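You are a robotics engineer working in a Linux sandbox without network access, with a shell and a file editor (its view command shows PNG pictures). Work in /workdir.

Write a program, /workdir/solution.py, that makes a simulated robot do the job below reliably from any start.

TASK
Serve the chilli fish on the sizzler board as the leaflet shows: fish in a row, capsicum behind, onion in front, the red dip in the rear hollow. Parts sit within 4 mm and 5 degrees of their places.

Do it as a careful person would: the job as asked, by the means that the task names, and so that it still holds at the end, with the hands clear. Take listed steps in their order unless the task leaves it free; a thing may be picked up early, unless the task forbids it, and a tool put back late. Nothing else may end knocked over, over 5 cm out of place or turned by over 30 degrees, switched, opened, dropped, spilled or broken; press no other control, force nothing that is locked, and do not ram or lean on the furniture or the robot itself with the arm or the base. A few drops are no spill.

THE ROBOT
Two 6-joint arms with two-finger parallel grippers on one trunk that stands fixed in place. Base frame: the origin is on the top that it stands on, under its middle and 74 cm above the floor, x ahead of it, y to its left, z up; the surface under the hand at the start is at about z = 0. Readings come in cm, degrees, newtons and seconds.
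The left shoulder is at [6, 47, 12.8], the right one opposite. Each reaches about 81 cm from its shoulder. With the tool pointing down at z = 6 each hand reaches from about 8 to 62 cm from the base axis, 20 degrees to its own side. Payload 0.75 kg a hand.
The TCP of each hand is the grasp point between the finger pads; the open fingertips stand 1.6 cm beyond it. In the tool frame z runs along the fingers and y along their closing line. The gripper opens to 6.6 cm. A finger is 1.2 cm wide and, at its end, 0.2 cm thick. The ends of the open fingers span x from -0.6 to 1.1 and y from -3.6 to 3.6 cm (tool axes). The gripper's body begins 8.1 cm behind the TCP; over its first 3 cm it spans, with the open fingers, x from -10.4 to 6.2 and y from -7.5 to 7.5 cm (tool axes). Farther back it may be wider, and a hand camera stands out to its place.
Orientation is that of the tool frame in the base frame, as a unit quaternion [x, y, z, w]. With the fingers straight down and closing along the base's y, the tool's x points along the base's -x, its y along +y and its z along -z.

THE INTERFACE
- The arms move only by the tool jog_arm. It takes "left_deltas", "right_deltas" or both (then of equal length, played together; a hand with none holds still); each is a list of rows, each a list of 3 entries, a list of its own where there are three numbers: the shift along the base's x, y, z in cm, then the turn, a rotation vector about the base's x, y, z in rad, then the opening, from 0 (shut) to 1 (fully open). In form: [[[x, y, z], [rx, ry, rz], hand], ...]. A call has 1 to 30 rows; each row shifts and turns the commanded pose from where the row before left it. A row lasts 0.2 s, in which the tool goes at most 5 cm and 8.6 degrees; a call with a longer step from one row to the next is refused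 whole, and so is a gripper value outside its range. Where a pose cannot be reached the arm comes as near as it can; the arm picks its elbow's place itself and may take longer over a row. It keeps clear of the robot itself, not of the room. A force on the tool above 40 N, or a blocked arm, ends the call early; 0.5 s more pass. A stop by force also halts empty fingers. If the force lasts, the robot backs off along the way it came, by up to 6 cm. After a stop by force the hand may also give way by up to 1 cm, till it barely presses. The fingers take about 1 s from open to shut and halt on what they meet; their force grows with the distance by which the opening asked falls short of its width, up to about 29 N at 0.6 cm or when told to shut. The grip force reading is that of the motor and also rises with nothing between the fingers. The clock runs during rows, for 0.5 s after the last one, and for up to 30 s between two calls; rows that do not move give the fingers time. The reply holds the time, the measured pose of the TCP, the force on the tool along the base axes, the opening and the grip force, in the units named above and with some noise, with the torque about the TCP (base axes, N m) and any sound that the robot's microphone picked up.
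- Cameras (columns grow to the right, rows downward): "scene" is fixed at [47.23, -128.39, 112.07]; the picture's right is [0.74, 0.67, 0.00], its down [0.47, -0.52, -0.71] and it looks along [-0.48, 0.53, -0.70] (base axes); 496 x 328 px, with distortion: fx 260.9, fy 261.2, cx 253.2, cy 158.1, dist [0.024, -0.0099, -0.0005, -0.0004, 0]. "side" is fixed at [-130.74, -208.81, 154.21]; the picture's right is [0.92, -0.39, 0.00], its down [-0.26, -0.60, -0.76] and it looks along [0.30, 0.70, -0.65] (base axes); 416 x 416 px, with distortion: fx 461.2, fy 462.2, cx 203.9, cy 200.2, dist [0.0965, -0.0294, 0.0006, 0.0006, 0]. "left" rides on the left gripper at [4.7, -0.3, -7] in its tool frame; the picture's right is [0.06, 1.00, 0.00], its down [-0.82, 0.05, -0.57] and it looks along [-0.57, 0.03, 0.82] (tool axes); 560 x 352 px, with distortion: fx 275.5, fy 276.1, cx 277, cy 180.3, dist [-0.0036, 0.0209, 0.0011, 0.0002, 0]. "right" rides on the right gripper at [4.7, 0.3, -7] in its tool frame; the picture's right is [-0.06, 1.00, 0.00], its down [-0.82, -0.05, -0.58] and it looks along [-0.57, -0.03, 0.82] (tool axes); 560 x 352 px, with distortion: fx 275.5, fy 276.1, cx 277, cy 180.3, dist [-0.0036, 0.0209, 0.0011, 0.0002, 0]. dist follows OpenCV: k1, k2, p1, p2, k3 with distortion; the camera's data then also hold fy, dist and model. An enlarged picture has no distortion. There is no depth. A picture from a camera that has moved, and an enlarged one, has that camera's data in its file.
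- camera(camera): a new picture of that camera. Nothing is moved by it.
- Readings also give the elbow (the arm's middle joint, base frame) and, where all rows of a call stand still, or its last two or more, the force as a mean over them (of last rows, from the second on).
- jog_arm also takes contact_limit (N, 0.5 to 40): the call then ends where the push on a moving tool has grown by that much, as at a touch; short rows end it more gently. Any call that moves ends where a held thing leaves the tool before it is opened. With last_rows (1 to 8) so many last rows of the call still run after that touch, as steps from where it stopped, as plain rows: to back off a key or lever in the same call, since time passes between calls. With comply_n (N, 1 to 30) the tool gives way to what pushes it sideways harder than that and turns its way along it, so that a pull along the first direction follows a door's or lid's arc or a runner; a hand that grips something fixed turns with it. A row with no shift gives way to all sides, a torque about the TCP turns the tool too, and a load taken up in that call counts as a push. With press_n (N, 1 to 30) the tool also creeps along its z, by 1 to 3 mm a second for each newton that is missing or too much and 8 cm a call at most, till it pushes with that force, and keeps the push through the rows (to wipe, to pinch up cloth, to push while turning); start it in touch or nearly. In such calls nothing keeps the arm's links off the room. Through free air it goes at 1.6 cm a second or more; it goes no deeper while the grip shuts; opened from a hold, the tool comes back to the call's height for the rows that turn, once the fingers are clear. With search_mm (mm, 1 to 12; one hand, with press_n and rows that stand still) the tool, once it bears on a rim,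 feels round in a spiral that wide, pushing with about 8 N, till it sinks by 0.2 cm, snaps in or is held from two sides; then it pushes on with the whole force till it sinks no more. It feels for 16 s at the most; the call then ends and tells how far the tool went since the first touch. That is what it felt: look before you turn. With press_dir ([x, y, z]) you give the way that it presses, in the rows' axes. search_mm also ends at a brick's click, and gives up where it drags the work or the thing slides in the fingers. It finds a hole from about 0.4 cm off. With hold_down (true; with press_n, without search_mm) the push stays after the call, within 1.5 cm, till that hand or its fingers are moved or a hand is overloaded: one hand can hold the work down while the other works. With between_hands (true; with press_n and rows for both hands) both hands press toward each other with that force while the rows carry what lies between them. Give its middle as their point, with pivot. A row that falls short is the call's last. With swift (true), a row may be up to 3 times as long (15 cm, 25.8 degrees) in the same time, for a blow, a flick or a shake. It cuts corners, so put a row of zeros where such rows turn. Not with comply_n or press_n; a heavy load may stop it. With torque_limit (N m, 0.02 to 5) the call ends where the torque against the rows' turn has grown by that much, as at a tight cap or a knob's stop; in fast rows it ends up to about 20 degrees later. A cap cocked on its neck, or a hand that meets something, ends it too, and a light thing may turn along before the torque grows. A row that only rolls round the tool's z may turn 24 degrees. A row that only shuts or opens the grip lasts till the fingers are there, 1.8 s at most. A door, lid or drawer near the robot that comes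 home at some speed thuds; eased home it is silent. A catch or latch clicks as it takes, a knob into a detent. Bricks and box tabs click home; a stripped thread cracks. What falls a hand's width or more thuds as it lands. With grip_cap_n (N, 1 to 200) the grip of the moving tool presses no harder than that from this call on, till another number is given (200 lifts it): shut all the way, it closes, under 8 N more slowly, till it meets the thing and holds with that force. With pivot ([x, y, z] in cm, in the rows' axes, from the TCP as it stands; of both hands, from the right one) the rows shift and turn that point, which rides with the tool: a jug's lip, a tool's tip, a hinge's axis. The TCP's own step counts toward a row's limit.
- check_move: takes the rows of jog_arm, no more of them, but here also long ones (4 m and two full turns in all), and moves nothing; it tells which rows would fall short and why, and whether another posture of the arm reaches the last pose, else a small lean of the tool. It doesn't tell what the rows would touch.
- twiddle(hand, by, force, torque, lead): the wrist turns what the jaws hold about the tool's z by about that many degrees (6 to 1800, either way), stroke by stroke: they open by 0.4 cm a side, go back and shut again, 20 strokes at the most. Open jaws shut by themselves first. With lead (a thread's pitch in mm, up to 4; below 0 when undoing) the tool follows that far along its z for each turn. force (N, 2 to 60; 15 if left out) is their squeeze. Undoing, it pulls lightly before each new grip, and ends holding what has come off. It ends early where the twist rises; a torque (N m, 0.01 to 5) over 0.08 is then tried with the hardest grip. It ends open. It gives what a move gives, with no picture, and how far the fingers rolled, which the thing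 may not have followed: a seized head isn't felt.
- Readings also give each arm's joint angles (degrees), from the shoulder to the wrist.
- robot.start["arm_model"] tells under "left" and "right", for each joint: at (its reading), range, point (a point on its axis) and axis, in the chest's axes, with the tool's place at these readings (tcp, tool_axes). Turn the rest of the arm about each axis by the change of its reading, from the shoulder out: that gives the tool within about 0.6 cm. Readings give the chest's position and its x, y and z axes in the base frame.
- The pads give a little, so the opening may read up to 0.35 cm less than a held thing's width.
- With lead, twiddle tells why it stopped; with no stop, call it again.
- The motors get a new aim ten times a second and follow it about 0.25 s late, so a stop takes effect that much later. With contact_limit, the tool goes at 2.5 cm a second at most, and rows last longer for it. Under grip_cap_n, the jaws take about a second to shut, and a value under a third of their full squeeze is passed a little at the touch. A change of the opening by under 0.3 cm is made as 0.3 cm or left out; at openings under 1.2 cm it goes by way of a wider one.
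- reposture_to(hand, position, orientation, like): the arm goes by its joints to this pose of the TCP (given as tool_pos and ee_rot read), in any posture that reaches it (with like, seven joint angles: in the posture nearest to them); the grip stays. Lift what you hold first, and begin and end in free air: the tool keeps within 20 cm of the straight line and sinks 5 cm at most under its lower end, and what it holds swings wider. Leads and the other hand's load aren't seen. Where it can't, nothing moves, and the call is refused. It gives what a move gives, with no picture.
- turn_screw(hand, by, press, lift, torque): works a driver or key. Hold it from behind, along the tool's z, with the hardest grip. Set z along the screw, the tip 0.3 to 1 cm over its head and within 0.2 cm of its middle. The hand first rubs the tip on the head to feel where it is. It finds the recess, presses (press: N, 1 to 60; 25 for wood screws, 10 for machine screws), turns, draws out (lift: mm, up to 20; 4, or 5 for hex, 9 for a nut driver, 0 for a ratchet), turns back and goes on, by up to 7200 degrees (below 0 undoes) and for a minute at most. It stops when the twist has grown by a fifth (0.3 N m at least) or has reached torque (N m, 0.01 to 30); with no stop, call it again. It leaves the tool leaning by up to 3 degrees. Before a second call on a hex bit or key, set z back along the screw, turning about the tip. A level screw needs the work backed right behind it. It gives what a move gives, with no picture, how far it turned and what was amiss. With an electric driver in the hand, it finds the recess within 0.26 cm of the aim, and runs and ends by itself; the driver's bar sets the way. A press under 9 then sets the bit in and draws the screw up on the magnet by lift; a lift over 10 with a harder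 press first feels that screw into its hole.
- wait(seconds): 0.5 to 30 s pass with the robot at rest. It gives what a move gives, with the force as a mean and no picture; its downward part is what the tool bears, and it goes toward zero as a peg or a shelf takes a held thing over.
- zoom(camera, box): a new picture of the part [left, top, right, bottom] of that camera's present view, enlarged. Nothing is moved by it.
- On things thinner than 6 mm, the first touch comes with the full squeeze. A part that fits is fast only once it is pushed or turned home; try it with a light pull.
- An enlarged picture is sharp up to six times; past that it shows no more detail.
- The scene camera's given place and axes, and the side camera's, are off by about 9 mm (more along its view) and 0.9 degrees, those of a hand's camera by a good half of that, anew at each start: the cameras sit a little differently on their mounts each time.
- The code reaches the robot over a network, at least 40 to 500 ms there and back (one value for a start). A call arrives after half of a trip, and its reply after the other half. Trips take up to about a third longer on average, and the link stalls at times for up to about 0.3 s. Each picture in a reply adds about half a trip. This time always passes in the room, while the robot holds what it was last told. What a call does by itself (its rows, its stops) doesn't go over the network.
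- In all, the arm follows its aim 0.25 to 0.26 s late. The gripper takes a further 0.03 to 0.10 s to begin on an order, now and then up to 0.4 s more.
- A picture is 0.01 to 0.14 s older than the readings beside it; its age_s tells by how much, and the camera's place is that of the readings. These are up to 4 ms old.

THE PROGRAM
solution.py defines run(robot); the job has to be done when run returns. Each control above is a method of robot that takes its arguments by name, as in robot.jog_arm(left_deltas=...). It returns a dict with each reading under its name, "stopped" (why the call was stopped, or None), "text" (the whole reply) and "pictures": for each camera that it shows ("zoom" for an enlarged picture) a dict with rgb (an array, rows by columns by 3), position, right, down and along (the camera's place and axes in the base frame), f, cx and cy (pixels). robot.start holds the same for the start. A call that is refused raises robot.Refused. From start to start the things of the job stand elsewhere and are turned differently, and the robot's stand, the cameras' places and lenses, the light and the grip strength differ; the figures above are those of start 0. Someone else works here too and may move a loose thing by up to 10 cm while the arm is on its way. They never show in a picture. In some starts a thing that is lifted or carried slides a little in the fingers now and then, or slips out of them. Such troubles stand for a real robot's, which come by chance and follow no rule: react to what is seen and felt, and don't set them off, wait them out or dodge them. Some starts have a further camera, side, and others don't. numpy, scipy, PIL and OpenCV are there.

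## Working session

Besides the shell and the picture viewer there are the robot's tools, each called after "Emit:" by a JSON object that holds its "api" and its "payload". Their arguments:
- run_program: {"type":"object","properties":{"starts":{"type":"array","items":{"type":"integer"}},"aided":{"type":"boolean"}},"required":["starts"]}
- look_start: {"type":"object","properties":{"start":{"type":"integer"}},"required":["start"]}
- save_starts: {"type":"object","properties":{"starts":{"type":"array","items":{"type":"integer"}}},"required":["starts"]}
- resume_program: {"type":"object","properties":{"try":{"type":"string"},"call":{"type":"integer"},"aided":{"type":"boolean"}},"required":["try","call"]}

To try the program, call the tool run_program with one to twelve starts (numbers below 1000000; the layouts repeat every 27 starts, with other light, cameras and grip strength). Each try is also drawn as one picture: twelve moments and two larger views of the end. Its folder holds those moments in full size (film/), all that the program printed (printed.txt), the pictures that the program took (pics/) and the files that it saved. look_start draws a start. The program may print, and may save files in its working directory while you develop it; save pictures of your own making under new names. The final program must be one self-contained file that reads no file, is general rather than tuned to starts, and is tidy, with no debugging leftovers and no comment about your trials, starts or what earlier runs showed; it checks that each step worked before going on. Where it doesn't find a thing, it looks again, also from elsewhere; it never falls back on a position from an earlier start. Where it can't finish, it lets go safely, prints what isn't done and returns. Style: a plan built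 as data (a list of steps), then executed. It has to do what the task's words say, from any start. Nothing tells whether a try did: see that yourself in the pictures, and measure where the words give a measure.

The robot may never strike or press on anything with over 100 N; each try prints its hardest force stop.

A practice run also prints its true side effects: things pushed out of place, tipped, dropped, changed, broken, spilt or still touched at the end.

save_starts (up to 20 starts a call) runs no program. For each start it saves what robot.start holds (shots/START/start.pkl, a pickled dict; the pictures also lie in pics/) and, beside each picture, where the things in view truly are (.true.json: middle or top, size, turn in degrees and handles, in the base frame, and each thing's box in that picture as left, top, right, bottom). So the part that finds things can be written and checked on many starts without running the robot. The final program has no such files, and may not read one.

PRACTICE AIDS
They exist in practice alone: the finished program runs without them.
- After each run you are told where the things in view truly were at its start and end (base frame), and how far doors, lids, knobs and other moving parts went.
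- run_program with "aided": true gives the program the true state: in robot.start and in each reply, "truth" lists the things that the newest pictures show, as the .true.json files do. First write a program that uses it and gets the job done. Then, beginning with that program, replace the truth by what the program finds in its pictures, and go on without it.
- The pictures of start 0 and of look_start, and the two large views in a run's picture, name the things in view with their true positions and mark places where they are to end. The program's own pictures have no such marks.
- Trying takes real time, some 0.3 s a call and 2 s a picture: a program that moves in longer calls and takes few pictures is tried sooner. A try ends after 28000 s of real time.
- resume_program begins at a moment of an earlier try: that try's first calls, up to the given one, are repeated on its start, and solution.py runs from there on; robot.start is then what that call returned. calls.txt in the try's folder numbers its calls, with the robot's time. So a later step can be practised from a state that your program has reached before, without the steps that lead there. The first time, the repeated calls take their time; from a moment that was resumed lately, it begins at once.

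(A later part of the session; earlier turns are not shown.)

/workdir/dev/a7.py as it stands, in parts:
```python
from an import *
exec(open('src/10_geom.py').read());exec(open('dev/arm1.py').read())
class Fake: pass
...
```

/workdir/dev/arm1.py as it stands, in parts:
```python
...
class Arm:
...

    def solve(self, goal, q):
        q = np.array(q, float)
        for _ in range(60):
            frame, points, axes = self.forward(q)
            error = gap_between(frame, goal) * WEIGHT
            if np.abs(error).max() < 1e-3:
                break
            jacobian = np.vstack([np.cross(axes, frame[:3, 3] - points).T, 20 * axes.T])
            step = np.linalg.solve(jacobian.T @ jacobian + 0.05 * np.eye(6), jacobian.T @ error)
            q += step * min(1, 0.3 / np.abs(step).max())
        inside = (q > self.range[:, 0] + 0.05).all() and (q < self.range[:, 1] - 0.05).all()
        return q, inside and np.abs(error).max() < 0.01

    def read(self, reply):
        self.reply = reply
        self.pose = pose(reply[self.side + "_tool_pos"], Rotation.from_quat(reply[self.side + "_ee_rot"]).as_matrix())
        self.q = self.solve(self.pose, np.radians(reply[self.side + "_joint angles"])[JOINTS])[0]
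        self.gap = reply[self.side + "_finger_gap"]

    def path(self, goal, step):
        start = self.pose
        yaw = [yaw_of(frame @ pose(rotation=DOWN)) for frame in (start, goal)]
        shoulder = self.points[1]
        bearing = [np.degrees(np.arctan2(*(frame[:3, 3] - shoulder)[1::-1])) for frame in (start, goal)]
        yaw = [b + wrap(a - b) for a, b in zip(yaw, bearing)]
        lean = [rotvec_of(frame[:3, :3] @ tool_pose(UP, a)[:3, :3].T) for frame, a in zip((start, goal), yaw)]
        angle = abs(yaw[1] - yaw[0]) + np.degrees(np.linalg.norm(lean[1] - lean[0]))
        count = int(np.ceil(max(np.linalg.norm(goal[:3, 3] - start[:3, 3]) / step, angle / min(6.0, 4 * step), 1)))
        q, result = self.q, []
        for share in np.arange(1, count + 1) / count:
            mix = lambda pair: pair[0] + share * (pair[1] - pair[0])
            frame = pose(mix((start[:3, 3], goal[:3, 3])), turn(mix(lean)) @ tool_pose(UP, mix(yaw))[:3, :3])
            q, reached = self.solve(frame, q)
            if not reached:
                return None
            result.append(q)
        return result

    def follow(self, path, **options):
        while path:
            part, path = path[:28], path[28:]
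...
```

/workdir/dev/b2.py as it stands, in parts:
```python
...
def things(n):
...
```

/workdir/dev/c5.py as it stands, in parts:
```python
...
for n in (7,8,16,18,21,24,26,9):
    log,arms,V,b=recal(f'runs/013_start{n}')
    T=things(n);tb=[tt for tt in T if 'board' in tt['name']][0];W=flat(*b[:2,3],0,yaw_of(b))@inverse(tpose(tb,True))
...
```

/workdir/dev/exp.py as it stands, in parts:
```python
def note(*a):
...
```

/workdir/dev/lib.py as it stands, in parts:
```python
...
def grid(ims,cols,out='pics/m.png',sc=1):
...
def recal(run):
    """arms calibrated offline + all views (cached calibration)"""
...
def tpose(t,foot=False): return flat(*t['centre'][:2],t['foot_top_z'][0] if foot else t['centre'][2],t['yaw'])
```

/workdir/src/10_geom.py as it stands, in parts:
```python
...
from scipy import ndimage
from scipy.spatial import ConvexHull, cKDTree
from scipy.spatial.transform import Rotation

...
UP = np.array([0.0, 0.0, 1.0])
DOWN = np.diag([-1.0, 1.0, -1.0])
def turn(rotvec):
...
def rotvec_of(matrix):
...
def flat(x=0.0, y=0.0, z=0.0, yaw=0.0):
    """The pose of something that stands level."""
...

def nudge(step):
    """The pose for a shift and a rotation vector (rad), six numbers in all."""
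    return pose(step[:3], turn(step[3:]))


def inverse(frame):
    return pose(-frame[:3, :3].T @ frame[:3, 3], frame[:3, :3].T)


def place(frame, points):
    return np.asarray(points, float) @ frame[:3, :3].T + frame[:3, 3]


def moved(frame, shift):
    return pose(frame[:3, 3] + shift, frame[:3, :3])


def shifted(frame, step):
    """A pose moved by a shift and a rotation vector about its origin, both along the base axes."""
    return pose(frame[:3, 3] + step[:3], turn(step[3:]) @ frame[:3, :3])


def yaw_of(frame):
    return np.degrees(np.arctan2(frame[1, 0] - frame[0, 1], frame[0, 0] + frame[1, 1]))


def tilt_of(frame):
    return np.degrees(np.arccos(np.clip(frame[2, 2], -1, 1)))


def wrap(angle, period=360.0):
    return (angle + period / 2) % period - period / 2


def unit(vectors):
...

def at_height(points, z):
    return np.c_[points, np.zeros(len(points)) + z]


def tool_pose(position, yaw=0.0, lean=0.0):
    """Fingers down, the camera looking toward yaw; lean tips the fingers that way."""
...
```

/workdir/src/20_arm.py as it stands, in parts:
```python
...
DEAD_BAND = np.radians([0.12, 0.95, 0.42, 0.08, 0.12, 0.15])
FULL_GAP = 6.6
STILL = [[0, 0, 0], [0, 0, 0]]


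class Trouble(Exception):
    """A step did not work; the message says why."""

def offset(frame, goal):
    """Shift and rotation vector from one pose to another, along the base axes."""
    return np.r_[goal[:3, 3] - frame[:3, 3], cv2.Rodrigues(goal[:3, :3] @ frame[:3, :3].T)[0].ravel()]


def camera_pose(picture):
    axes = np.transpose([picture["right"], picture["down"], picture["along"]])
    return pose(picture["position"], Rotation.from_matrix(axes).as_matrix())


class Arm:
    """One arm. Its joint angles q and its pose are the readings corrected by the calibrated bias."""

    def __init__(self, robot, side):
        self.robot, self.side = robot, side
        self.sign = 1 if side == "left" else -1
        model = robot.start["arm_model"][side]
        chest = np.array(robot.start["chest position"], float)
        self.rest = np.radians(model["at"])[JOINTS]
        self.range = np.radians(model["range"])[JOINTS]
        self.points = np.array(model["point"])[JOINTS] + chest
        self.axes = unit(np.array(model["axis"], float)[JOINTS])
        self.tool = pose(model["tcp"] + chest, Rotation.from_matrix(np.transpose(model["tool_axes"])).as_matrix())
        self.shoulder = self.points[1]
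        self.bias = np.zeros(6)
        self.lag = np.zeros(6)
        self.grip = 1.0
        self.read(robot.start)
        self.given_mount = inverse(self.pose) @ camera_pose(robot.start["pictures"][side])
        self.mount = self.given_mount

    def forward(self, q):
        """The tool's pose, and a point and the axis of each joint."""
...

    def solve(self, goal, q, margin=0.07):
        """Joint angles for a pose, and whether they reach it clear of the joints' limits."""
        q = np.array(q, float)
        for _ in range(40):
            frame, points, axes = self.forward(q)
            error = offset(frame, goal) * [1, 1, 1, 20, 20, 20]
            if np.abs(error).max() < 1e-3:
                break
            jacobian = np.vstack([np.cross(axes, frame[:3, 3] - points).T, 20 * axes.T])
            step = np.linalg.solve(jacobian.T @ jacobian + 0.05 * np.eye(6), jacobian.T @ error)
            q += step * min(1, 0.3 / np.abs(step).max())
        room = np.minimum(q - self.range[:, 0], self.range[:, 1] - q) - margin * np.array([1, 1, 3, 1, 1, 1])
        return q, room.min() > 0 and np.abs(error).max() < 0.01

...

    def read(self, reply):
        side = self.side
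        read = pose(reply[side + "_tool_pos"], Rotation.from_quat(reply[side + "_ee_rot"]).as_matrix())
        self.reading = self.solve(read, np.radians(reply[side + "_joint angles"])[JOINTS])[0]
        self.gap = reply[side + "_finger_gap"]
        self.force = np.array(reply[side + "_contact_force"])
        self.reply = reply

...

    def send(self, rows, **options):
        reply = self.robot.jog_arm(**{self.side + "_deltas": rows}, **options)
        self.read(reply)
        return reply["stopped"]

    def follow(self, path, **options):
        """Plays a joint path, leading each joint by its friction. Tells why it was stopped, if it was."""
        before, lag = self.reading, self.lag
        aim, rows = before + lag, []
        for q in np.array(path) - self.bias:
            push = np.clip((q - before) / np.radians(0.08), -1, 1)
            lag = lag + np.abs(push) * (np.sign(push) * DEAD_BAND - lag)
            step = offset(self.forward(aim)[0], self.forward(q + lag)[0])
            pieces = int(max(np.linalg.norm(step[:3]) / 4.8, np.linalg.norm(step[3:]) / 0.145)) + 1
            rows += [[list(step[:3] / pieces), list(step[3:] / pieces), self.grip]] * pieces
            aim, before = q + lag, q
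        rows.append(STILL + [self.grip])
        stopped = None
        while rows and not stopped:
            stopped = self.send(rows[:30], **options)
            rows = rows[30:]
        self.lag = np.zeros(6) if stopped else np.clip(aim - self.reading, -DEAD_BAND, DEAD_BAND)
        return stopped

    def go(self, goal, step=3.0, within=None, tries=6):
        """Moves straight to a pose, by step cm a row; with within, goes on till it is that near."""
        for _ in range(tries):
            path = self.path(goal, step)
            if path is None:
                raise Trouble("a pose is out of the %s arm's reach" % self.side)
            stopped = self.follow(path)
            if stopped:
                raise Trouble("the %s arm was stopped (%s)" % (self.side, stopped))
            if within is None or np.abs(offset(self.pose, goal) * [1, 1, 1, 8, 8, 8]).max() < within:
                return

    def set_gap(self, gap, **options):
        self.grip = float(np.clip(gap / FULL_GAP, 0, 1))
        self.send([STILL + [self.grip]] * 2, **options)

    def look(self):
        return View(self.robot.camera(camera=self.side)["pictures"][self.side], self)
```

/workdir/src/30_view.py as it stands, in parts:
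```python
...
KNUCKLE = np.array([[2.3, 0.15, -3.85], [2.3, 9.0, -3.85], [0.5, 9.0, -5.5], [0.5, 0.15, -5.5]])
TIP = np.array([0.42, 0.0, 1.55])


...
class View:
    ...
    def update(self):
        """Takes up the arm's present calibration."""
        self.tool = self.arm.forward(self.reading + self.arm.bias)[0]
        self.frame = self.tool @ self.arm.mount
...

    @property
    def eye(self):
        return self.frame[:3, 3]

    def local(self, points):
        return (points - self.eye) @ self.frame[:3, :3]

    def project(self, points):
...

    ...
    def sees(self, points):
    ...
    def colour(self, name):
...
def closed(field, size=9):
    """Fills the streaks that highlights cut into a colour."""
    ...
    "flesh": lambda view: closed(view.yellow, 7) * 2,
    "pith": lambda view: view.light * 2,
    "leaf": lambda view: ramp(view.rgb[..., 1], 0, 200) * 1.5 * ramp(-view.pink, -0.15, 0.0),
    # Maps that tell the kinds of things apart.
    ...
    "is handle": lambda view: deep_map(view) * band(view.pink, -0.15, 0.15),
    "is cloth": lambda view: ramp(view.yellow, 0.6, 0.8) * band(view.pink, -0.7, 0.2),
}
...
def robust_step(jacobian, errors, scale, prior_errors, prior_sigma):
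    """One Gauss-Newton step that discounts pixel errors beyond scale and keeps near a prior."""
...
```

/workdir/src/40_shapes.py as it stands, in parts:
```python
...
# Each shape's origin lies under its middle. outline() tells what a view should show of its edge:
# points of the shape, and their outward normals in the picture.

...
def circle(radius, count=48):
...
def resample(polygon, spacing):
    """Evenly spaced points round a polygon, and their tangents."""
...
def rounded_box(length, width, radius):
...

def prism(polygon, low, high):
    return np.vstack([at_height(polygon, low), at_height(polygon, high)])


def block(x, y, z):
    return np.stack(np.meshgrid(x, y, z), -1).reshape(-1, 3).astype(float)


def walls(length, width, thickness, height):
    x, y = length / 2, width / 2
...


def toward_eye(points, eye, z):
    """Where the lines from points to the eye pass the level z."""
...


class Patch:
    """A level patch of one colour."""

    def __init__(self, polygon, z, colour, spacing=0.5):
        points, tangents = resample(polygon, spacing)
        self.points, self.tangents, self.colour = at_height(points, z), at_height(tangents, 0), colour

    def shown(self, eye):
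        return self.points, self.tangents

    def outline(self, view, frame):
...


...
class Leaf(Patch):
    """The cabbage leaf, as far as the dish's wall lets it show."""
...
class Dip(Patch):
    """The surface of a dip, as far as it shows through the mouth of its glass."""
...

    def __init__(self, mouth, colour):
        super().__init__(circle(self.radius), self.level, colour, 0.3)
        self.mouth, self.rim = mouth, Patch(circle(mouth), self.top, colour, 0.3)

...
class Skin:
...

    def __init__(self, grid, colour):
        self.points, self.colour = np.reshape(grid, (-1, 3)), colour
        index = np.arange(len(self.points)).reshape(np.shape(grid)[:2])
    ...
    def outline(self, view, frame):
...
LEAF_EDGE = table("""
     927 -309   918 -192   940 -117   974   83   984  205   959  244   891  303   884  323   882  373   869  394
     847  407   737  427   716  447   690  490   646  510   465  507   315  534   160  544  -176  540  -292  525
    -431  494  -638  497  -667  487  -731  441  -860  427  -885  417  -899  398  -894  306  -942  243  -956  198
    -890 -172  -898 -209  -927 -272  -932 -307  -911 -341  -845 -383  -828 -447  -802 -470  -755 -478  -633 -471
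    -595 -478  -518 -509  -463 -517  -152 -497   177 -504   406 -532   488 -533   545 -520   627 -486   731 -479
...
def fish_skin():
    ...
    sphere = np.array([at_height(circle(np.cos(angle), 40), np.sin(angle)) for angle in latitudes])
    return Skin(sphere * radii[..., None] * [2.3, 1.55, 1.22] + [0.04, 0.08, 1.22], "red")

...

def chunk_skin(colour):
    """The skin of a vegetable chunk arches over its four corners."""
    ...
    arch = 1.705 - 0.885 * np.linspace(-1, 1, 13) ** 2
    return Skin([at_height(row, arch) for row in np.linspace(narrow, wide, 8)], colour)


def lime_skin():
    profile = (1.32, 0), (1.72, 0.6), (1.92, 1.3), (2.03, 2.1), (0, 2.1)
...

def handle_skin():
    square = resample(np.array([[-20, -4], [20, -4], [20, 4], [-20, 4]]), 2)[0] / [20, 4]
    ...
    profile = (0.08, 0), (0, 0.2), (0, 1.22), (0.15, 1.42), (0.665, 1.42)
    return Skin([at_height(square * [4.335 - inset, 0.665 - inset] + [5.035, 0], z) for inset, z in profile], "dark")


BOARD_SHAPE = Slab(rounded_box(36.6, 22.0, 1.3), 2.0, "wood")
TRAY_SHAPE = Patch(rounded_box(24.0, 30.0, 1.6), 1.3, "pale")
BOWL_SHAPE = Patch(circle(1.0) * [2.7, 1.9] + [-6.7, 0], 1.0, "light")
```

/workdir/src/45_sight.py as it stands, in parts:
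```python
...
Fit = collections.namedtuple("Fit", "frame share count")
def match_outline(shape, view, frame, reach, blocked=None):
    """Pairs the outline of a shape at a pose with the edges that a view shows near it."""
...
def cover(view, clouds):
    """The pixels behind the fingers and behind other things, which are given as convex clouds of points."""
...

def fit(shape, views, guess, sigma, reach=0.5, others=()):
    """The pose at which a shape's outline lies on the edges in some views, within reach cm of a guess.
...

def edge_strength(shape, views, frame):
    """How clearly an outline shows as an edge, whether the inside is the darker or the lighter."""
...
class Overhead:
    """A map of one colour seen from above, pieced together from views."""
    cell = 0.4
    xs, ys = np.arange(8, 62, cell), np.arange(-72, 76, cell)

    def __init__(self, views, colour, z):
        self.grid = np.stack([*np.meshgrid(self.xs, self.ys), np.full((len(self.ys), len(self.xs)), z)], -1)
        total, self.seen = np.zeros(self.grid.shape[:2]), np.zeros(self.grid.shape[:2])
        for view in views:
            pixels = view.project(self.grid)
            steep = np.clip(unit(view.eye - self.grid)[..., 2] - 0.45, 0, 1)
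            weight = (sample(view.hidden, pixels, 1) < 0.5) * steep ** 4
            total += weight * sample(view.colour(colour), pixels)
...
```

```bash
cd /workdir; mkdir -p old; cp -r src old/src1; python3 - <<'E'
s=open('src/10_geom.py').read()
s=s.replace("from scipy.spatial import ConvexHull, cKDTree\n","")
s=s.replace('''def place(frame, points):
    return np.asarray(points, float) @ frame[:3, :3].T + frame[:3, 3]


def moved(frame, shift):
    return pose(frame[:3, 3] + shift, frame[:3, :3])
''','''def place(frame, points):
    return np.asarray(points, float) @ frame[:3, :3].T + frame[:3, 3]


def moved(frames, shift):
    result = np.array(frames)
    result[..., :3, 3] += shift
    return result


def offset(frame, goal):
    """Shift and rotation vector from one pose to another, along the base axes."""
    return np.r_[goal[:3, 3] - frame[:3, 3], cv2.Rodrigues(goal[:3, :3] @ frame[:3, :3].T)[0].ravel()]


def apart(first, second):
    """The level distance between two poses."""
    return np.linalg.norm(first[:2, 3] - second[:2, 3])
''')
s=s.replace('''def wrap(angle''','''def levelled(frame, pivot):
    """A pose set level by turning it about one of its points."""
    return flat(*place(frame, pivot), yaw_of(frame)) @ pose(-np.asarray(pivot, float))


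def wrap(angle''')
open('src/10_geom.py','w').write(s)

s=open('src/20_arm.py').read()
a=s.index('def offset(');b=s.index('def camera_pose')
s=s[:a]+s[b:]
s=s.replace('''    """One arm. Its joint angles q and its pose are the readings corrected by the calibrated bias."""
''','''    """One arm. Its pose follows from the readings, the calibrated joint bias and the drift seen on the spot."""
''')
s=s.replace('''        self.bias = np.zeros(6)
''','''        self.upper, self.fore, self.hand = np.linalg.norm(
            np.diff([*self.points[[1, 2, 4]], self.tool[:3, 3]], axis=0), axis=1)
        self.bias = np.zeros(6)
        self.drift = np.eye(4)
''')
a=s.index('    def solve(');b=s.index('    def read(')
s=s[:a]+'''    def solve(self, goal, q):
        """Joint angles for a pose, and whether they reach it within the joints' limits."""
        q = np.array(q, float)
        for _ in range(40):
            frame, points, axes = self.forward(q)
            error = offset(frame, goal) * [1, 1, 1, 20, 20, 20]
            if np.abs(error).max() < 1e-3:
                break
            jacobian = np.vstack([np.cross(axes, frame[:3, 3] - points).T, 20 * axes.T])
            step = np.linalg.solve(jacobian.T @ jacobian + 0.05 * np.eye(6), jacobian.T @ error)
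            q += step * min(1, 0.3 / np.abs(step).max())
        return q, np.minimum(q - self.range[:, 0], self.range[:, 1] - q).min() > 0.01 and np.abs(error).max() < 0.03

    def behind(self, tools, distance):
        """The point that lies so far up the hand, seen from the shoulder."""
        return tools[..., :3, 3] - distance * tools[..., :3, 2] - self.shoulder

    def strain(self, tools):
        """How near poses are to the edge of the reach: 0 well inside, 1 at the edge, infinite beyond."""
        wrist = self.behind(tools, self.hand)
        span = np.linalg.norm(wrist, axis=-1, keepdims=True)
        bend = np.arccos(np.clip((span ** 2 + self.fore ** 2 - self.upper ** 2) / (2 * span * self.fore), -1, 1))
        slope = np.arcsin(wrist[..., 2:] / span) - bend
        forearm = np.concatenate([unit(wrist[..., :2]) * np.cos(slope), np.sin(slope)], -1)
        pitch = angle_between(forearm, tools[..., :3, 2])
        roll = angle_between(np.cross(forearm, tools[..., :3, 2]), tools[..., :3, 1])
        near = 15.3 + 2.7 * np.minimum(1, 2 * np.sin(np.radians(roll)))
        body = np.linalg.norm(self.behind(tools, 9)[..., :2], axis=-1)
        worst = np.max([1 + (span[..., 0] - FULL_SPAN) / 5, 1 + (pitch - 119) / 14, 1 + (20 - pitch) / 15,
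                        1 + (roll - 160) / 20, 1 + (near - body) / 3], axis=0)
        return np.where(worst > 1, np.inf, np.maximum(worst, 0) ** 2)

    def drawn_in(self, tool):
        """A pose moved toward the shoulder or away from it till the arm reaches it."""
        wrist, body = self.behind(tool, self.hand), self.behind(tool, 9)
        outward = max(18 - np.hypot(*body[:2]), 0) - max(np.linalg.norm(wrist) - FULL_SPAN, 0) * 1.1
        return moved(tool, outward * unit(body * [1, 1, 0]))

    def bearing(self, tool, distance=0):
        x, y, _ = self.behind(tool, distance)
        return np.degrees(np.arctan2(y, x))

    def way(self, goal, step):
        """Poses along the straight way to a pose, turning the way round that the wrist can."""
        ends = self.pose, goal
        yaws = [yaw_of(tool @ pose(rotation=DOWN)) for tool in ends]
        yaws = [self.bearing(tool, self.hand) + wrap(yaw - self.bearing(tool, self.hand)) for tool, yaw in zip(ends, yaws)]
        leans = [rotvec_of(inverse(tool_pose(UP, yaw)) @ tool) for tool, yaw in zip(ends, yaws)]
        rolls = [yaw - self.bearing(tool) for tool, yaw in zip(ends, yaws)]
        spots = [tool[:3, 3] for tool in ends]
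        angle = abs(yaws[1] - yaws[0]) + np.degrees(np.linalg.norm(leans[1] - leans[0]))
        count = int(np.ceil(max(np.linalg.norm(spots[1] - spots[0]) / step, angle / min(6.0, 3 * step), 1)))
        tools = []
        for share in np.arange(count + 1) / count:
            spot, roll, lean = (a + share * (b - a) for a, b in (spots, rolls, leans))
            tools.append(tool_pose(spot, roll + self.bearing(pose(spot))) @ pose(rotation=turn(lean)))
        return tools

'''+s[b:]
a=s.index('    @property\n    def q(');b=s.index('    def send(')
s=s[:a]+'''    @property
    def pose(self):
        return self.drift @ self.forward(self.reading + self.bias)[0]

'''+s[b:]
a=s.index('    def send(');b=s.index('    def look(')
s=s[:a]+'''    def send(self, rows, **options):
        reply = self.robot.jog_arm(**{self.side + "_deltas": rows}, **options)
        self.read(reply)
        return reply["stopped"]

    def follow(self, tools, rest=1):
        """Passes through poses, leading each joint by its friction, then stands still for some rows."""
        before, lag = self.reading, self.lag
        aim, rows = before + lag, []
        for tool in tools:
            q, reached = self.solve(inverse(self.drift) @ tool, before + self.bias)
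            if not reached:
                raise Trouble("a pose is out of the %s arm's reach" % self.side)
            q -= self.bias
            push = np.clip((q - before) / np.radians(0.08), -1, 1)
            lag = lag + np.abs(push) * (np.sign(push) * DEAD_BAND - lag)
            step = offset(self.forward(aim)[0], self.forward(q + lag)[0])
            pieces = int(max(np.linalg.norm(step[:3]) / 4.8, np.linalg.norm(step[3:]) / 0.145)) + 1
            rows += [[list(step[:3] / pieces), list(step[3:] / pieces), self.grip]] * pieces
            aim, before = q + lag, q
        rows += [STILL + [self.grip]] * rest
        for first in range(0, len(rows), 30):
            stopped = self.send(rows[first:first + 30])
            if stopped:
                self.lag = np.zeros(6)
                raise Trouble("the %s arm was stopped (%s)" % (self.side, stopped))
        self.lag = np.clip(aim - self.reading, -DEAD_BAND, DEAD_BAND)

    def miss(self, goal):
        return np.abs(offset(self.pose, goal) * [1, 1, 1, 6, 6, 6]).max()

    def go(self, goal, step=3.0, within=1.0, tries=4):
        """Moves straight to a pose, by step cm a row, and goes on till it is within so many cm."""
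        for _ in range(tries):
            self.follow(self.way(goal, step)[1:], 1 if within > 0.3 else 4)
            if self.miss(goal) < within:
                return
        if self.miss(goal) > within + 0.5:
            raise Trouble("the %s hand does not get where it should" % self.side)

    def set_gap(self, gap, **options):
        self.grip = float(np.clip(gap / FULL_GAP, 0, 1))
        self.send([STILL + [self.grip]] * 3, **options)

'''+s[b:]
s=s.replace("FULL_GAP = 6.6\n","FULL_GAP = 6.6\nFULL_SPAN = 59.3\n")
open('src/20_arm.py','w').write(s)
s=open('src/10_geom.py').read()
s=s.replace('''def at_height(''','''def angle_between(first, second):
    return np.degrees(np.arccos(np.clip((unit(first) * unit(second)).sum(-1), -1, 1)))


def at_height(''')
a=s.index('def nudge');b=s.index('def inverse')
s=s[:a]+s[b:]
open('src/10_geom.py','w').write(s)

s=open('src/30_view.py').read()
s=s.replace("self.tool = self.arm.forward(self.reading + self.arm.bias)[0]","self.tool = self.arm.drift @ self.arm.forward(self.reading + self.arm.bias)[0]")
s=s.replace('"""Takes up the arm\'s present calibration."""','"""Takes up the arm\'s present calibration and drift."""')
s=s.replace('''    "pith": lambda view: view.light * 2,
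''','')
s=s.replace("TIP = np.array([0.42, 0.0, 1.55])\n","")
open('src/30_view.py','w').write(s)

s=open('src/40_shapes.py').read()
s=s.replace('''    """A level patch of one colour."""

    def __init__(self, polygon, z, colour, spacing=0.5):
        points, tangents = resample(polygon, spacing)
        self.points, self.tangents, self.colour = at_height(points, z), at_height(tangents, 0), colour
''','''    """A level patch of one colour."""

    def __init__(self, polygon, z, colour, spacing=0.5, fringe=0.0):
        points, tangents = resample(polygon, spacing)
        self.points, self.tangents = at_height(points, z), at_height(tangents, 0)
        self.colour, self.fringe = colour, fringe
''')
s=s.replace('''    def __init__(self, mouth, colour):
        super().__init__(circle(self.radius), self.level, colour, 0.3)''','''    def __init__(self, mouth, colour, fringe):
        super().__init__(circle(self.radius), self.level, colour, 0.3, fringe)''')
s=s.replace('''    def __init__(self, grid, colour):
        self.points, self.colour = np.reshape(grid, (-1, 3)), colour''','''    def __init__(self, grid, colour, fringe):
        self.points, self.colour, self.fringe = np.reshape(grid, (-1, 3)), colour, fringe''')
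s=s.replace('[0.04, 0.08, 1.22], "red")','[0.04, 0.08, 1.22], "red", -1.0)')
s=s.replace('def chunk_skin(colour):','def chunk_skin(colour, fringe):').replace('wide, 8)], colour)','wide, 8)], colour, fringe)')
a=s.index('def lime_skin');b=s.index('def handle_skin')
s=s[:a]+s[b:]
s=s.replace('for inset, z in profile], "dark")','for inset, z in profile],\n                "dark", 1.5)')
a=s.index('def prism(');b=s.index('def block(')
s=s[:a]+s[b:]
a=s.index('def walls(');b=s.index('def toward_eye(')
s=s[:a]+s[b:]
s=s.replace('''# points of the shape, and their outward normals in the picture.''','''# points of the shape, and their outward normals in the picture. Its fringe is by how many pixels
# its colour reaches beyond that edge.''')
s=s.replace('''TRAY_SHAPE = Patch(rounded_box(24.0, 30.0, 1.6), 1.3, "pale")
''','')
open('src/40_shapes.py','w').write(s)

s=open('src/45_sight.py').read()
a=s.index('def fit(');b=s.index('def edge_strength')
s=s[:a]+'''def fit(shape, views, guess, sigma, reach=0.5, others=(), pivot=(0, 0, 0)):
    """The pose at which a shape's outline lies on the edges in some views, within reach cm of a guess.

    sigma tells how far the guess may be off at the shape's pivot: three shifts and three turns (rad).
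    The result also tells what share of the outline in view fits, and how many points that is.
    """
    frame, about, fringe = guess, pose(pivot), shape.fringe
    scales = [view.focal / np.linalg.norm(view.eye - place(guess, pivot)) for view in views]
    covers = [cover(view, others) for view in views]
    for width in (reach, reach, reach / 2, min(reach / 3, 0.2), 0.12):
        reaches = [max(3, round(width * scale)) for scale in scales]
        matches = [match_outline(shape, view, frame, *rest) for view, *rest in zip(views, reaches, covers)]
        for _ in range(2):
            blocks, errors = [], []
            for view, match in zip(views, matches):
                points = place(frame, match.points)
                slope = view.slope(points, match.normals)
                blocks.append(np.c_[slope, np.cross(points - place(frame, pivot), slope), np.ones(len(points))])
                errors.append(((view.project(points) - match.pixels) * match.normals).sum(1) + fringe)
            errors = np.concatenate(errors)
            prior = np.r_[offset(guess @ about, frame @ about), fringe - shape.fringe]
            step = robust_step(np.vstack(blocks), errors, max(reaches) / 3, prior, [*sigma, 0.4])
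            frame, fringe = shifted(frame @ about, step[:6]) @ inverse(about), fringe + step[6]
    count = np.exp(-0.5 * (errors / max(1.3, 0.06 * max(scales))) ** 2).sum()
    return Fit(frame, count / max(sum(match.expected for match in matches), 20), count)


'''+s[b:]
s=s.replace('''    xs, ys = np.arange(8, 62, cell), np.arange(-72, 76, cell)

    def __init__(self, views, colour, z):
        self.grid = np.stack([*np.meshgrid(self.xs, self.ys), np.full((len(self.ys), len(self.xs)), z)], -1)
        total, self.seen = np.zeros(self.grid.shape[:2]), np.zeros(self.grid.shape[:2])
        for view in views:
            pixels = view.project(self.grid)
            steep = np.clip(unit(view.eye - self.grid)[..., 2] - 0.45, 0, 1)
''','''    grid = np.stack(np.broadcast_arrays(*np.meshgrid(np.arange(8, 62, cell), np.arange(-72, 76, cell)), 0.0), -1)

    def __init__(self, views, colour, heights):
        points = self.grid + np.asarray(heights)[..., None] * UP
        total, self.seen = np.zeros(points.shape[:2]), np.zeros(points.shape[:2])
        for view in views:
            pixels = view.project(points)
            steep = np.clip(unit(view.eye - points)[..., 2] - 0.45, 0, 1)
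''')
open('src/45_sight.py','w').write(s)
E
cat > src/55_kinds.py <<'E'
# ------------------------------------------------------------------ kinds of things and how to take them

TIP = np.array([0.3, 0.0, 1.6])
LEANS = (0, 10, -10, 20, -20, 30, -30)

# How far a finger opens beyond a thing, how far it then keeps from others, and what that costs in a plan.
Room = collections.namedtuple("Room", "opening keep cost")
ROOMS = [Room(0.7, 0.35, 0.0), Room(0.45, 0.2, 0.6), Room(0.27, 0.1, 2.0)]

Grip = collections.namedtuple("Grip", "tool pinch width cost")
Blot = collections.namedtuple("Blot", "colour length width z x")


def hand_cloud(gap, shut):
    """Points on the lower faces of the hand, and where its fingertips pass as they close from gap to shut."""
    finger = [block(np.linspace(-0.3, 0.95, 4), (shut / 2, (shut + gap) / 4 + 0.1), [TIP[2]])]
    for rise in (0, 0.3, 0.6, 1.0, 1.5, 2.0, 2.7, 3.5, 5.0):
        xs = np.linspace(-0.3 - 0.37 * rise, 0.95 + 0.2 * rise, 4)
        finger += [block(xs, [gap / 2 + 0.2 + 0.43 * rise], [TIP[2] - rise]), block(xs[::3], [gap / 2], [TIP[2] - rise])]
    finger = np.vstack(finger)
    body = block(np.linspace(-10.4, 6.2, 6), np.linspace(-7.5, 7.5, 6), [-8.1])
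    return np.vstack([finger, finger * [1, -1, 1], body, block((3, 6.5), (-2.5, 0, 2.5), [-6])])


def pinches(point, yaw, width, tips, cost=0.0, roll=0.0):
    """Grips that close on a point of a thing, along its y turned by yaw and roll, from both sides and leaning.

    tips gives, for some heights of the fingertips over the thing's foot, what they cost in a plan.
    """
    grips = []
    for tip, extra in tips.items():
        pinch = np.r_[point[:2], max(point[2], tip + 0.25)]
        line = flat(*pinch, yaw) @ pose(rotation=turn([np.radians(roll), 0, 0]))
        for lean in LEANS:
            sine, cosine = np.sin(np.radians(lean)), np.cos(np.radians(lean))
            aside = 0.5 * sine
            depth = (pinch[2] - tip - abs(0.6 * sine) + aside * sine) / cosine
            pad = TIP + [aside, 0, -depth]
            grips += [Grip(line @ tool_pose((0, 0, 0), side, lean) @ pose(-pad), pinch, width, cost + extra + lean ** 2 / 400)
                      for side in (0, 180)]
    return grips


def layers(points, heights):
    """The outlines of a rounded body, each with the height that it reaches."""
    hulls = [cv2.convexHull(np.float32(points[points[:, 2] >= low, :2]))[:, 0] for low in (0, *heights[:-1])]
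    return [at_height(hull, high) for hull, high in zip(hulls, heights)]


class Kind:
    """What is known of a kind of thing.

    shape is its outline in a picture and blot the patch of colour that it is found by. levels are
    its tops and hollows, later ones drawn over earlier ones. bears tells whether others stand on it,
    turns in how many ways it looks the same, and drop from how high it is let go.
    """

    def __init__(self, name, count, shape, blot, levels, grips=(), force=5, bears=False, turns=1, drop=-0.08):
        self.name, self.count, self.shape, self.blot, self.levels = name, count, shape, blot, levels
        self.grips, self.force, self.bears, self.turns, self.drop = grips, force, bears, turns, drop
        self.cloud = np.vstack([*levels, *(level * [0.85, 0.85, 0] for level in levels)])
        self.radius = np.hypot(*self.cloud[:, :2].T).max()
        self.hands = [np.array([place(grip.tool, hand_cloud(opening(grip, room), grip.width)) for grip in grips])
                      for room in ROOMS]


def opening(grip, room):
    return min(grip.width + 2 * room.opening, FULL_GAP)


def chunk(name, colour, fringe):
    skin = chunk_skin(colour, fringe)
    lengthwise = pinches((0, 0.25, 0.8), 90, 3.6, {0.35: 0, 0.55: 1.0}, 0.2)
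    across = pinches((0, 0, 1.4), 0, 2.45, {0.5: 0, 0.85: 0.3, 1.1: 0.8, 1.35: 2.0})
    return Kind(name, 2, skin, Blot("is " + name, 3.3, 2.2, 1.2, 0), layers(skin.points, (1.1, 1.4, 1.7)), lengthwise + across)


def fish():
    skin, tips = fish_skin(), {0.6: 0, 1.0: 0.5, 1.45: 2.0}
    lengthwise = [pinches((0, y, 1.3), 90, 4.55, tips, cost) for y, cost in ((0.2, 0), (-0.2, 0.5), (0.6, 0.7))]
    across = [pinches((x, 0.08, 1.3), 0, 3.3, tips, cost) for x, cost in ((0, 0.2), (-0.6, 0.8), (0.6, 0.8))]
    return Kind("fish", 5, skin, Blot("is fish", 4.2, 3.0, 1.2, 0), layers(skin.points, (1.6, 1.9, 2.2, 2.45)),
                sum(lengthwise + across, []))


def dip(name, shape):
    return Kind(name + " dip", 1, shape, Blot("is " + name, 4.8, 4.8, 2.7, 0), [at_height(circle(2.8), 3.4)],
                pinches((0, 0, 3.3), 0, 5.6, {2.2: 0}), force=10, turns=24)


DISH_SEAT = flat(-4.5, 2.6, 1.4)
HOLLOWS = {"chilli dip": (13.8, 6.8), "soy dip": (13.8, -0.2), "lime": (13.8, -7.0)}
SPOON_SEAT = flat(-4.8, -7.8, 1.4)

KINDS = {kind.name: kind for kind in [
    Kind("board", 1, BOARD_SHAPE, Blot("wood", 36.6, 22, 2.0, 0),
         [at_height(rounded_box(36.6, 22, 1.3), 2.0), place(DISH_SEAT, at_height(rounded_box(22.8, 13.9, 1.5), 0)),
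          place(SPOON_SEAT, at_height(rounded_box(20, 4.4, 1), 0)),
          *(at_height(circle(radius) + spot, 1.4) for spot, radius in zip(HOLLOWS.values(), (2.3, 2.3, 1.8)))],
         bears=True, turns=2),
    Kind("tray", 2, Patch(rounded_box(24, 30, 1.6), 1.3, "pale"), Blot("is tray", 24, 30, 1.0, 0),
         [at_height(rounded_box(24, 30, 1.6), 1.3), at_height(rounded_box(23.3, 29.3, 1.3), 0.4)], bears=True, turns=2),
    Kind("dish", 1, Leaf(LEAF_EDGE, 0.45, "leaf"), Blot("is leaf", 18.8, 10.2, 0.45, 0),
         [at_height(rounded_box(26.6, 4.4, 0.5), 2.0), at_height(rounded_box(23.4, 14.5, 2), 2.0),
          at_height(rounded_box(21.7, 12.8, 1.4), 0.45)],
         pinches((0, 6.75, 1.3), 0, 0.7, {0.55: 0}, roll=-18) + pinches((0, -6.75, 1.3), 0, 0.7, {0.55: 0}, roll=18),
         force=200, bears=True, drop=0.35),
    dip("chilli", Dip(2.62, "bright red", -0.45)),
    dip("soy", Dip(2.79, "dark", 0.2)),
    chunk("capsicum", "green", -0.95),
    chunk("onion", "purple", -0.3),
    fish(),
    Kind("lime", 1, Patch(circle(1.625), 2.1, "flesh", 0.25), Blot("is lime", 3.9, 3.9, 2.0, 0), [at_height(circle(2.03), 2.1)],
         pinches((0, 0, 1.9), 0, 4.05, {1.1: 0, 1.5: 1.0}), turns=24),
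    Kind("spoon", 1, handle_skin(), Blot("is handle", 8.6, 1.6, 1.0, 5.03),
         [at_height(rounded_box(6, 0.8, 0.3) + [-2, 0], 1.2), at_height(circle(1.0) * [2.7, 1.9] + [-6.7, 0], 1.2),
          at_height(rounded_box(8.7, 1.35, 0.2) + [5.03, 0], 1.42)],
         [grip for x, cost in ((2.3, 0), (3.8, 1.0)) for grip in pinches((x, 0, 0.9), 0, 1.4, {0.4: 0, 0.75: 1.0, 1.1: 2.5}, cost)],
         force=15),
]}


E
cat > src/60_scene.py <<'E'
# ------------------------------------------------------------------ the table and what is on it

class Thing:
    def __init__(self, kind, frame):
        self.kind, self.frame = kind, frame

    def cloud(self):
        return place(self.frame, self.kind.cloud)

    def levels(self):
        return [place(self.frame, level) for level in self.kind.levels]

    def outside(self, spot):
        """How far a spot lies outside of the thing, seen from above; below 0 within it."""
        hull = cv2.convexHull(np.float32(self.cloud()[:, :2]))
        return -cv2.pointPolygonTest(hull, (float(spot[0]), float(spot[1])), True)


class Relief:
    """A map of heights, from the levels of some bodies."""
    cell, corner, size = 0.1, np.array([0.0, -80.0]), (800, 1600)

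    def __init__(self, bodies):
        self.maps = {0: np.zeros(self.size, np.float32)}
        for levels in bodies:
            layer = np.zeros(self.size, np.float32)
            for level in levels:
                corners = np.int32((level[:, :2] - self.corner) / self.cell * 16)[:, ::-1]
                cv2.fillConvexPoly(layer, np.ascontiguousarray(corners), float(level[:, 2].max()), shift=4)
            np.maximum(self.maps[0], layer, out=self.maps[0])

    def top(self, points, keep=0):
        """The greatest height within keep cm of points."""
        if keep not in self.maps:
            width = 2 * round(keep / self.cell) + 1
            self.maps[keep] = cv2.dilate(self.maps[0], cv2.getStructuringElement(cv2.MORPH_ELLIPSE, (width, width)))
        cells = np.clip(np.rint((points[..., :2] - self.corner) / self.cell), 0, np.array(self.size) - 1).astype(int)
        return self.maps[keep][cells[..., 0], cells[..., 1]]


def cloth_levels(views):
    """The outline of the napkin, as something to keep the fingers off."""
    overhead = Overhead(views, "is cloth", 0.5)
    labels, count = ndimage.label(ndimage.binary_opening(closed(np.float32(overhead.value)) > 0.5, iterations=5))
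    sizes = np.bincount(labels.ravel())[1:]
    if count == 0 or sizes.max() * overhead.cell ** 2 < 80:
        return []
    return [at_height(cv2.convexHull(np.float32(overhead.grid[labels == sizes.argmax() + 1][:, :2]))[:, 0], 0.9)]


class Scene:
    """The things on the table as last seen, all standing level at the height of what is under them."""

    def __init__(self, views):
        self.things, self.fixtures = [], []
        for kind in KINDS.values():
            self.find(kind, views)
            if kind.name == "board" and self.things:
                self.fixtures = [self.leaflet_levels(), cloth_levels(views)]

    def all(self, name):
        return [thing for thing in self.things if thing.kind.name == name]

    def one(self, name):
        if not self.all(name):
            raise Trouble("the %s is not to be seen" % name)
        return self.all(name)[0]

    def missing(self):
        return [name for name, kind in KINDS.items() if len(self.all(name)) < kind.count]

    def leaflet_levels(self):
        """The leaflet leans back behind the board: steps that keep the hands out of that space."""
        x, y = self.one("board").frame[:2, 3]
        return [at_height(rounded_box(40, 44, 1) + [x + 36 + 0.72 * z, y], z + 1) for z in range(26)]

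    def relief(self, without=None):
        return Relief(self.fixtures + [thing.levels() for thing in self.things if thing is not without])

    def bearers(self, kind):
        """The things that one of a kind may stand on."""
        return [thing for thing in self.things if thing.kind.bears and thing.kind is not kind and kind.grips]

    def standing(self, kind, frame):
        """A pose set level on what lies under it."""
        middle = np.array([kind.blot.x, 0, kind.blot.z])
        foot = place(frame, middle + block((-0.25, 0, 0.25), (-0.25, 0, 0.25), [0]) * [kind.blot.length, kind.blot.width, 0])
        result = levelled(frame, middle)
        result[2, 3] = np.median(Relief([thing.levels() for thing in self.bearers(kind)]).top(foot))
        return result

    def in_front(self, thing):
        return [other.cloud() for other in self.things if other is not thing and not other.kind.bears]

    def find(self, kind, views):
        """Adds the things of a kind that the views show: first by their colour, then by their outline."""
        blot, step = kind.blot, 3 if kind.bears else 5 if kind.blot.length > 6 else 20
        floor = Relief([thing.levels() for thing in self.bearers(kind)]).top(Overhead.grid)
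        overhead = Overhead(views, blot.colour, ndimage.median_filter(floor, 7) + blot.z)
        yaws = [0] if kind.turns > 2 else range(-180, 0, step)
        for frame, score in overhead.find(blot.length, blot.width, yaws, 1.1, kind.count + 8):
            if len(self.all(kind.name)) == kind.count or score < 0.3 or self.taken(kind, frame[:3, 3]):
                continue
            sides = (0, 180) if kind.turns == 1 else (0,)
            fits = [self.settle(kind, frame @ flat(yaw=side) @ flat(-blot.x), views) for side in sides]
            best = max(fits, key=lambda found: found.share)
            note("find", kind.name, "%.2f" % score, frame[:2, 3], ["%.2f" % found.share for found in fits])  #DBG
            if best.share > 0.45:
                if kind.name == "spoon":
                    ends = [best.frame @ flat(blot.x, yaw=side) @ flat(-blot.x) for side in sides]
                    note("bowl", [edge_strength(BOWL_SHAPE, nearest(views, place(end, [-6.7, 0, 1])), end) for end in ends])  #DBG
                    best = best._replace(frame=max(ends, key=lambda end: edge_strength(
                        BOWL_SHAPE, nearest(views, place(end, [-6.7, 0, 1])), end)))
                self.things.append(Thing(kind, self.standing(kind, best.frame)))

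    def taken(self, kind, spot):
        """Whether a patch of colour belongs to the leaflet, the napkin or a thing already found."""
        if kind.name == "board":
            return False
        if Relief(self.fixtures).top(spot) > (1 if kind.name not in ("dish", "lime") else 0):
            return True
        rivals = [thing for thing in self.things if not thing.kind.bears or (kind.name, thing.kind.name) == ("spoon", "dish")]
        return any(thing.outside(spot) < 0.3 for thing in rivals)

    def settle(self, kind, guess, views):
        """Fits a kind's outline near a rough pose, in the views that show it best."""
        middle = (kind.blot.x, 0, kind.blot.z)
        chosen = nearest(views, place(guess, middle), 3 if kind.grips else 10)
        found = Fit(guess, 0, 0)
        for reach in (1.0, 0.5):
            found = fit(kind.shape, chosen, self.standing(kind, found.frame), (1, 1, 0.1, 0.005, 0.005, 0.3), reach,
                        self.in_front(None), middle)
        return found

    def align(self, view, bearer, spot):
        """Corrects the arm's drift so that, round a spot, a bearer shows where it is known to stand."""
        pivot = place(inverse(bearer.frame), spot)
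        found = fit(bearer.kind.shape, [view], bearer.frame, (0.3, 0.3, 0.15, 0.01, 0.01, 0.01), 0.8,
                    self.in_front(bearer), pivot)
        note("   align", bearer.kind.name, "%.2f %d" % found[1:], offset(bearer.frame @ pose(pivot), found.frame @ pose(pivot)) * [1, 1, 1, 57, 57, 57])  #DBG
        if found.share < 0.45 or found.count < 15:
            return False
        view.arm.drift = bearer.frame @ inverse(found.frame) @ view.arm.drift
        view.update()
        return True

    def track(self, thing, view, reach=0.7):
        """Takes up a thing's pose from a view. Gives how much higher it seems than it should stand, if it is seen."""
        kind, middle = thing.kind, (thing.kind.blot.x, 0, thing.kind.blot.z)
        sigma = (0.6, 0.6, 0.12, 0.01, 0.01, 0.2 if kind.turns == 1 else 0.001)
        found = fit(kind.shape, [view], thing.frame, sigma, reach, self.in_front(thing), middle)
        thing.found = found  #DBG
        if found.share < 0.55:
            return None
        thing.frame = self.standing(kind, found.frame)
        return place(found.frame, middle)[2] - place(thing.frame, middle)[2]


def nearest(views, spot, count=3):
    """The views that show a spot from nearest and most steeply."""
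    def merit(view):
        ring = spot + at_height(circle(2.5, 8), 0)
        return view.sees(ring).mean() ** 2 * unit(view.eye - spot)[2] ** 3 / np.linalg.norm(view.eye - spot)
    return sorted(views, key=merit)[-count:]


E
cat > dev/c7.py <<'E'
from lib import *
import lib
from b2 import things
lib.note=lambda *a:N.append(' '.join(map(str,a)))
for n in (7,8,16,18,21,24,26,9):
    N=[];log,arms,V,b=recal(f'runs/013_start{n}')
    T=things(n);tb=[tt for tt in T if 'board' in tt['name']][0];W=flat(*b[:2,3],0,yaw_of(b))@inverse(tpose(tb,True))
    t0=time.time();S=Scene([v for v in V if v.tag in('survey','calib')]);print('START',n,'%.1fs'%(time.time()-t0),S.missing(),len(S.fixtures[1]))
    s=''
    for t in S.things:
        C=[W@tpose(u,True) for u in T if t.kind.name in u['name']]
        e=min((offset(c,t.frame) for c in C),key=lambda e:np.hypot(*e[:2]));a=np.degrees(e[5]) if t.kind.turns==1 else 0
        if np.hypot(*e[:2])>.35 or abs(e[2])>.05 or abs(a)>3: s+=' %s %s %.0f;'%(t.kind.name,e[:3],a)
    print('  ',s)
    print('  ',[l for l in N if l.startswith('bowl')],len(N),'min share',sorted((max(eval(l[l.index("['"):])),l.split()[1]) for l in N if l.startswith('find'))[:3])
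E
time python3 dev/c7.py
```

```text
START 7 9.1s [] 1Traceback (most recent call last):
  File "/workdir/dev/c7.py", line 12, in <module>
    e=min((offset(c,t.frame) for c in C),key=lambda e:np.hypot(*e[:2]));a=np.degrees(e[5]) if t.kind.turns==1 else 0
ValueError: min() iterable argument is empty

real	0m11.850s
user	0m11.090s
sys	0m0.771s
```

```bash
cd /workdir; sed -i "s/        e=min((offset/        if not C: continue\n        e=min((offset/" dev/c7.py; time python3 dev/c7.py
```

```text
START 7 8.1s [] 1
    tray [-0.876 68.569  0.   ] 0; tray [ 3.121 -3.043  0.   ] 0; capsicum [-0.04   0.037  0.4  ] 0; fish [ 0.139 -0.099 -0.4  ] -1; fish [ 0.016  0.006 -0.4  ] -0; fish [ 0.024 -0.007 -0.4  ] -1;
   ['bowl [np.float64(0.01824841499328613), np.float64(0.11949920654296875)]'] 18 min share [('0.52', 'tray'), ('0.71', 'capsicum'), ('0.77', 'tray')]
START 8 7.8s [] 1
    tray [ 0.443 70.511  0.   ] 0; tray [ 2.668 -3.124  0.   ] 0; capsicum [-0.585 -0.064  0.4  ] 0; capsicum [-0.381 -0.175  0.   ] 0; onion [-0.352 -0.104  0.   ] 0; fish [-0.374 -0.014  0.   ] 0; fish [-0.251  0.001 -0.4  ] 0; fish [-0.265 -0.042 -0.4  ] 0; fish [-0.379 -0.091 -0.4  ] -3; spoon [-0.292 -0.256  0.   ] -1;
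   ['bowl [np.float64(0.12944427728652955), np.float64(0.017955899238586426)]'] 18 min share [('0.52', 'tray'), ('0.65', 'lime'), ('0.73', 'capsicum')]
START 16 8.0s [] 1
    tray [-0.123 66.945  0.   ] 0;
   ['bowl [np.float64(0.005357432365417481), np.float64(0.08266448974609375)]'] 18 min share [('0.78', 'capsicum'), ('0.79', 'capsicum'), ('0.79', 'tray')]
START 18 8.0s [] 1
    tray [ 0.252 69.193  0.   ] 0; dish [0.395 0.014 0.   ] -1;
   ['bowl [np.float64(0.08701562881469727), np.float64(0.01354842185974121)]'] 18 min share [('0.73', 'tray'), ('0.75', 'soy'), ('0.82', 'capsicum')]
START 21 9.2s [] 1
    tray [-1.351 69.29   0.   ] 0;
   ['bowl [np.float64(0.007350873947143551), np.float64(0.09165749549865722)]'] 18 min share [('0.76', 'tray'), ('0.78', 'fish'), ('0.79', 'tray')]
START 24 9.0s [] 1
    tray [ 0.051 66.93   0.   ] 0;
   ['bowl [np.float64(0.006975221633911133), np.float64(0.11881818771362304)]'] 18 min share [('0.57', 'soy'), ('0.78', 'fish'), ('0.81', 'board')]
START 26 9.2s [] 1
    tray [ 0.109 71.587  0.   ] 0;
   ['bowl [np.float64(0.09105710983276367), np.float64(0.0029621124267578125)]'] 18 min share [('0.67', 'tray'), ('0.73', 'tray'), ('0.74', 'soy')]
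START 9 10.1s [] 1
    tray [ 0.865 71.818  0.   ] 0; tray [ 2.808 -3.129  0.   ] 0; capsicum [-11.72  -15.345   0.   ] 144; fish [-0.286 -0.097  0.   ] 3; fish [-0.255 -0.053 -0.4  ] 3; fish [-0.165 -0.108 -0.4  ] 3; spoon [-0.126  0.121  0.4  ] 1;
   ['bowl [np.float64(0.006141090393066406), np.float64(0.05373990535736084)]'] 18 min share [('0.47', 'tray'), ('0.51', 'fish'), ('0.63', 'fish')]
real	1m15.862s
user	1m14.972s
sys	0m1.012s
```

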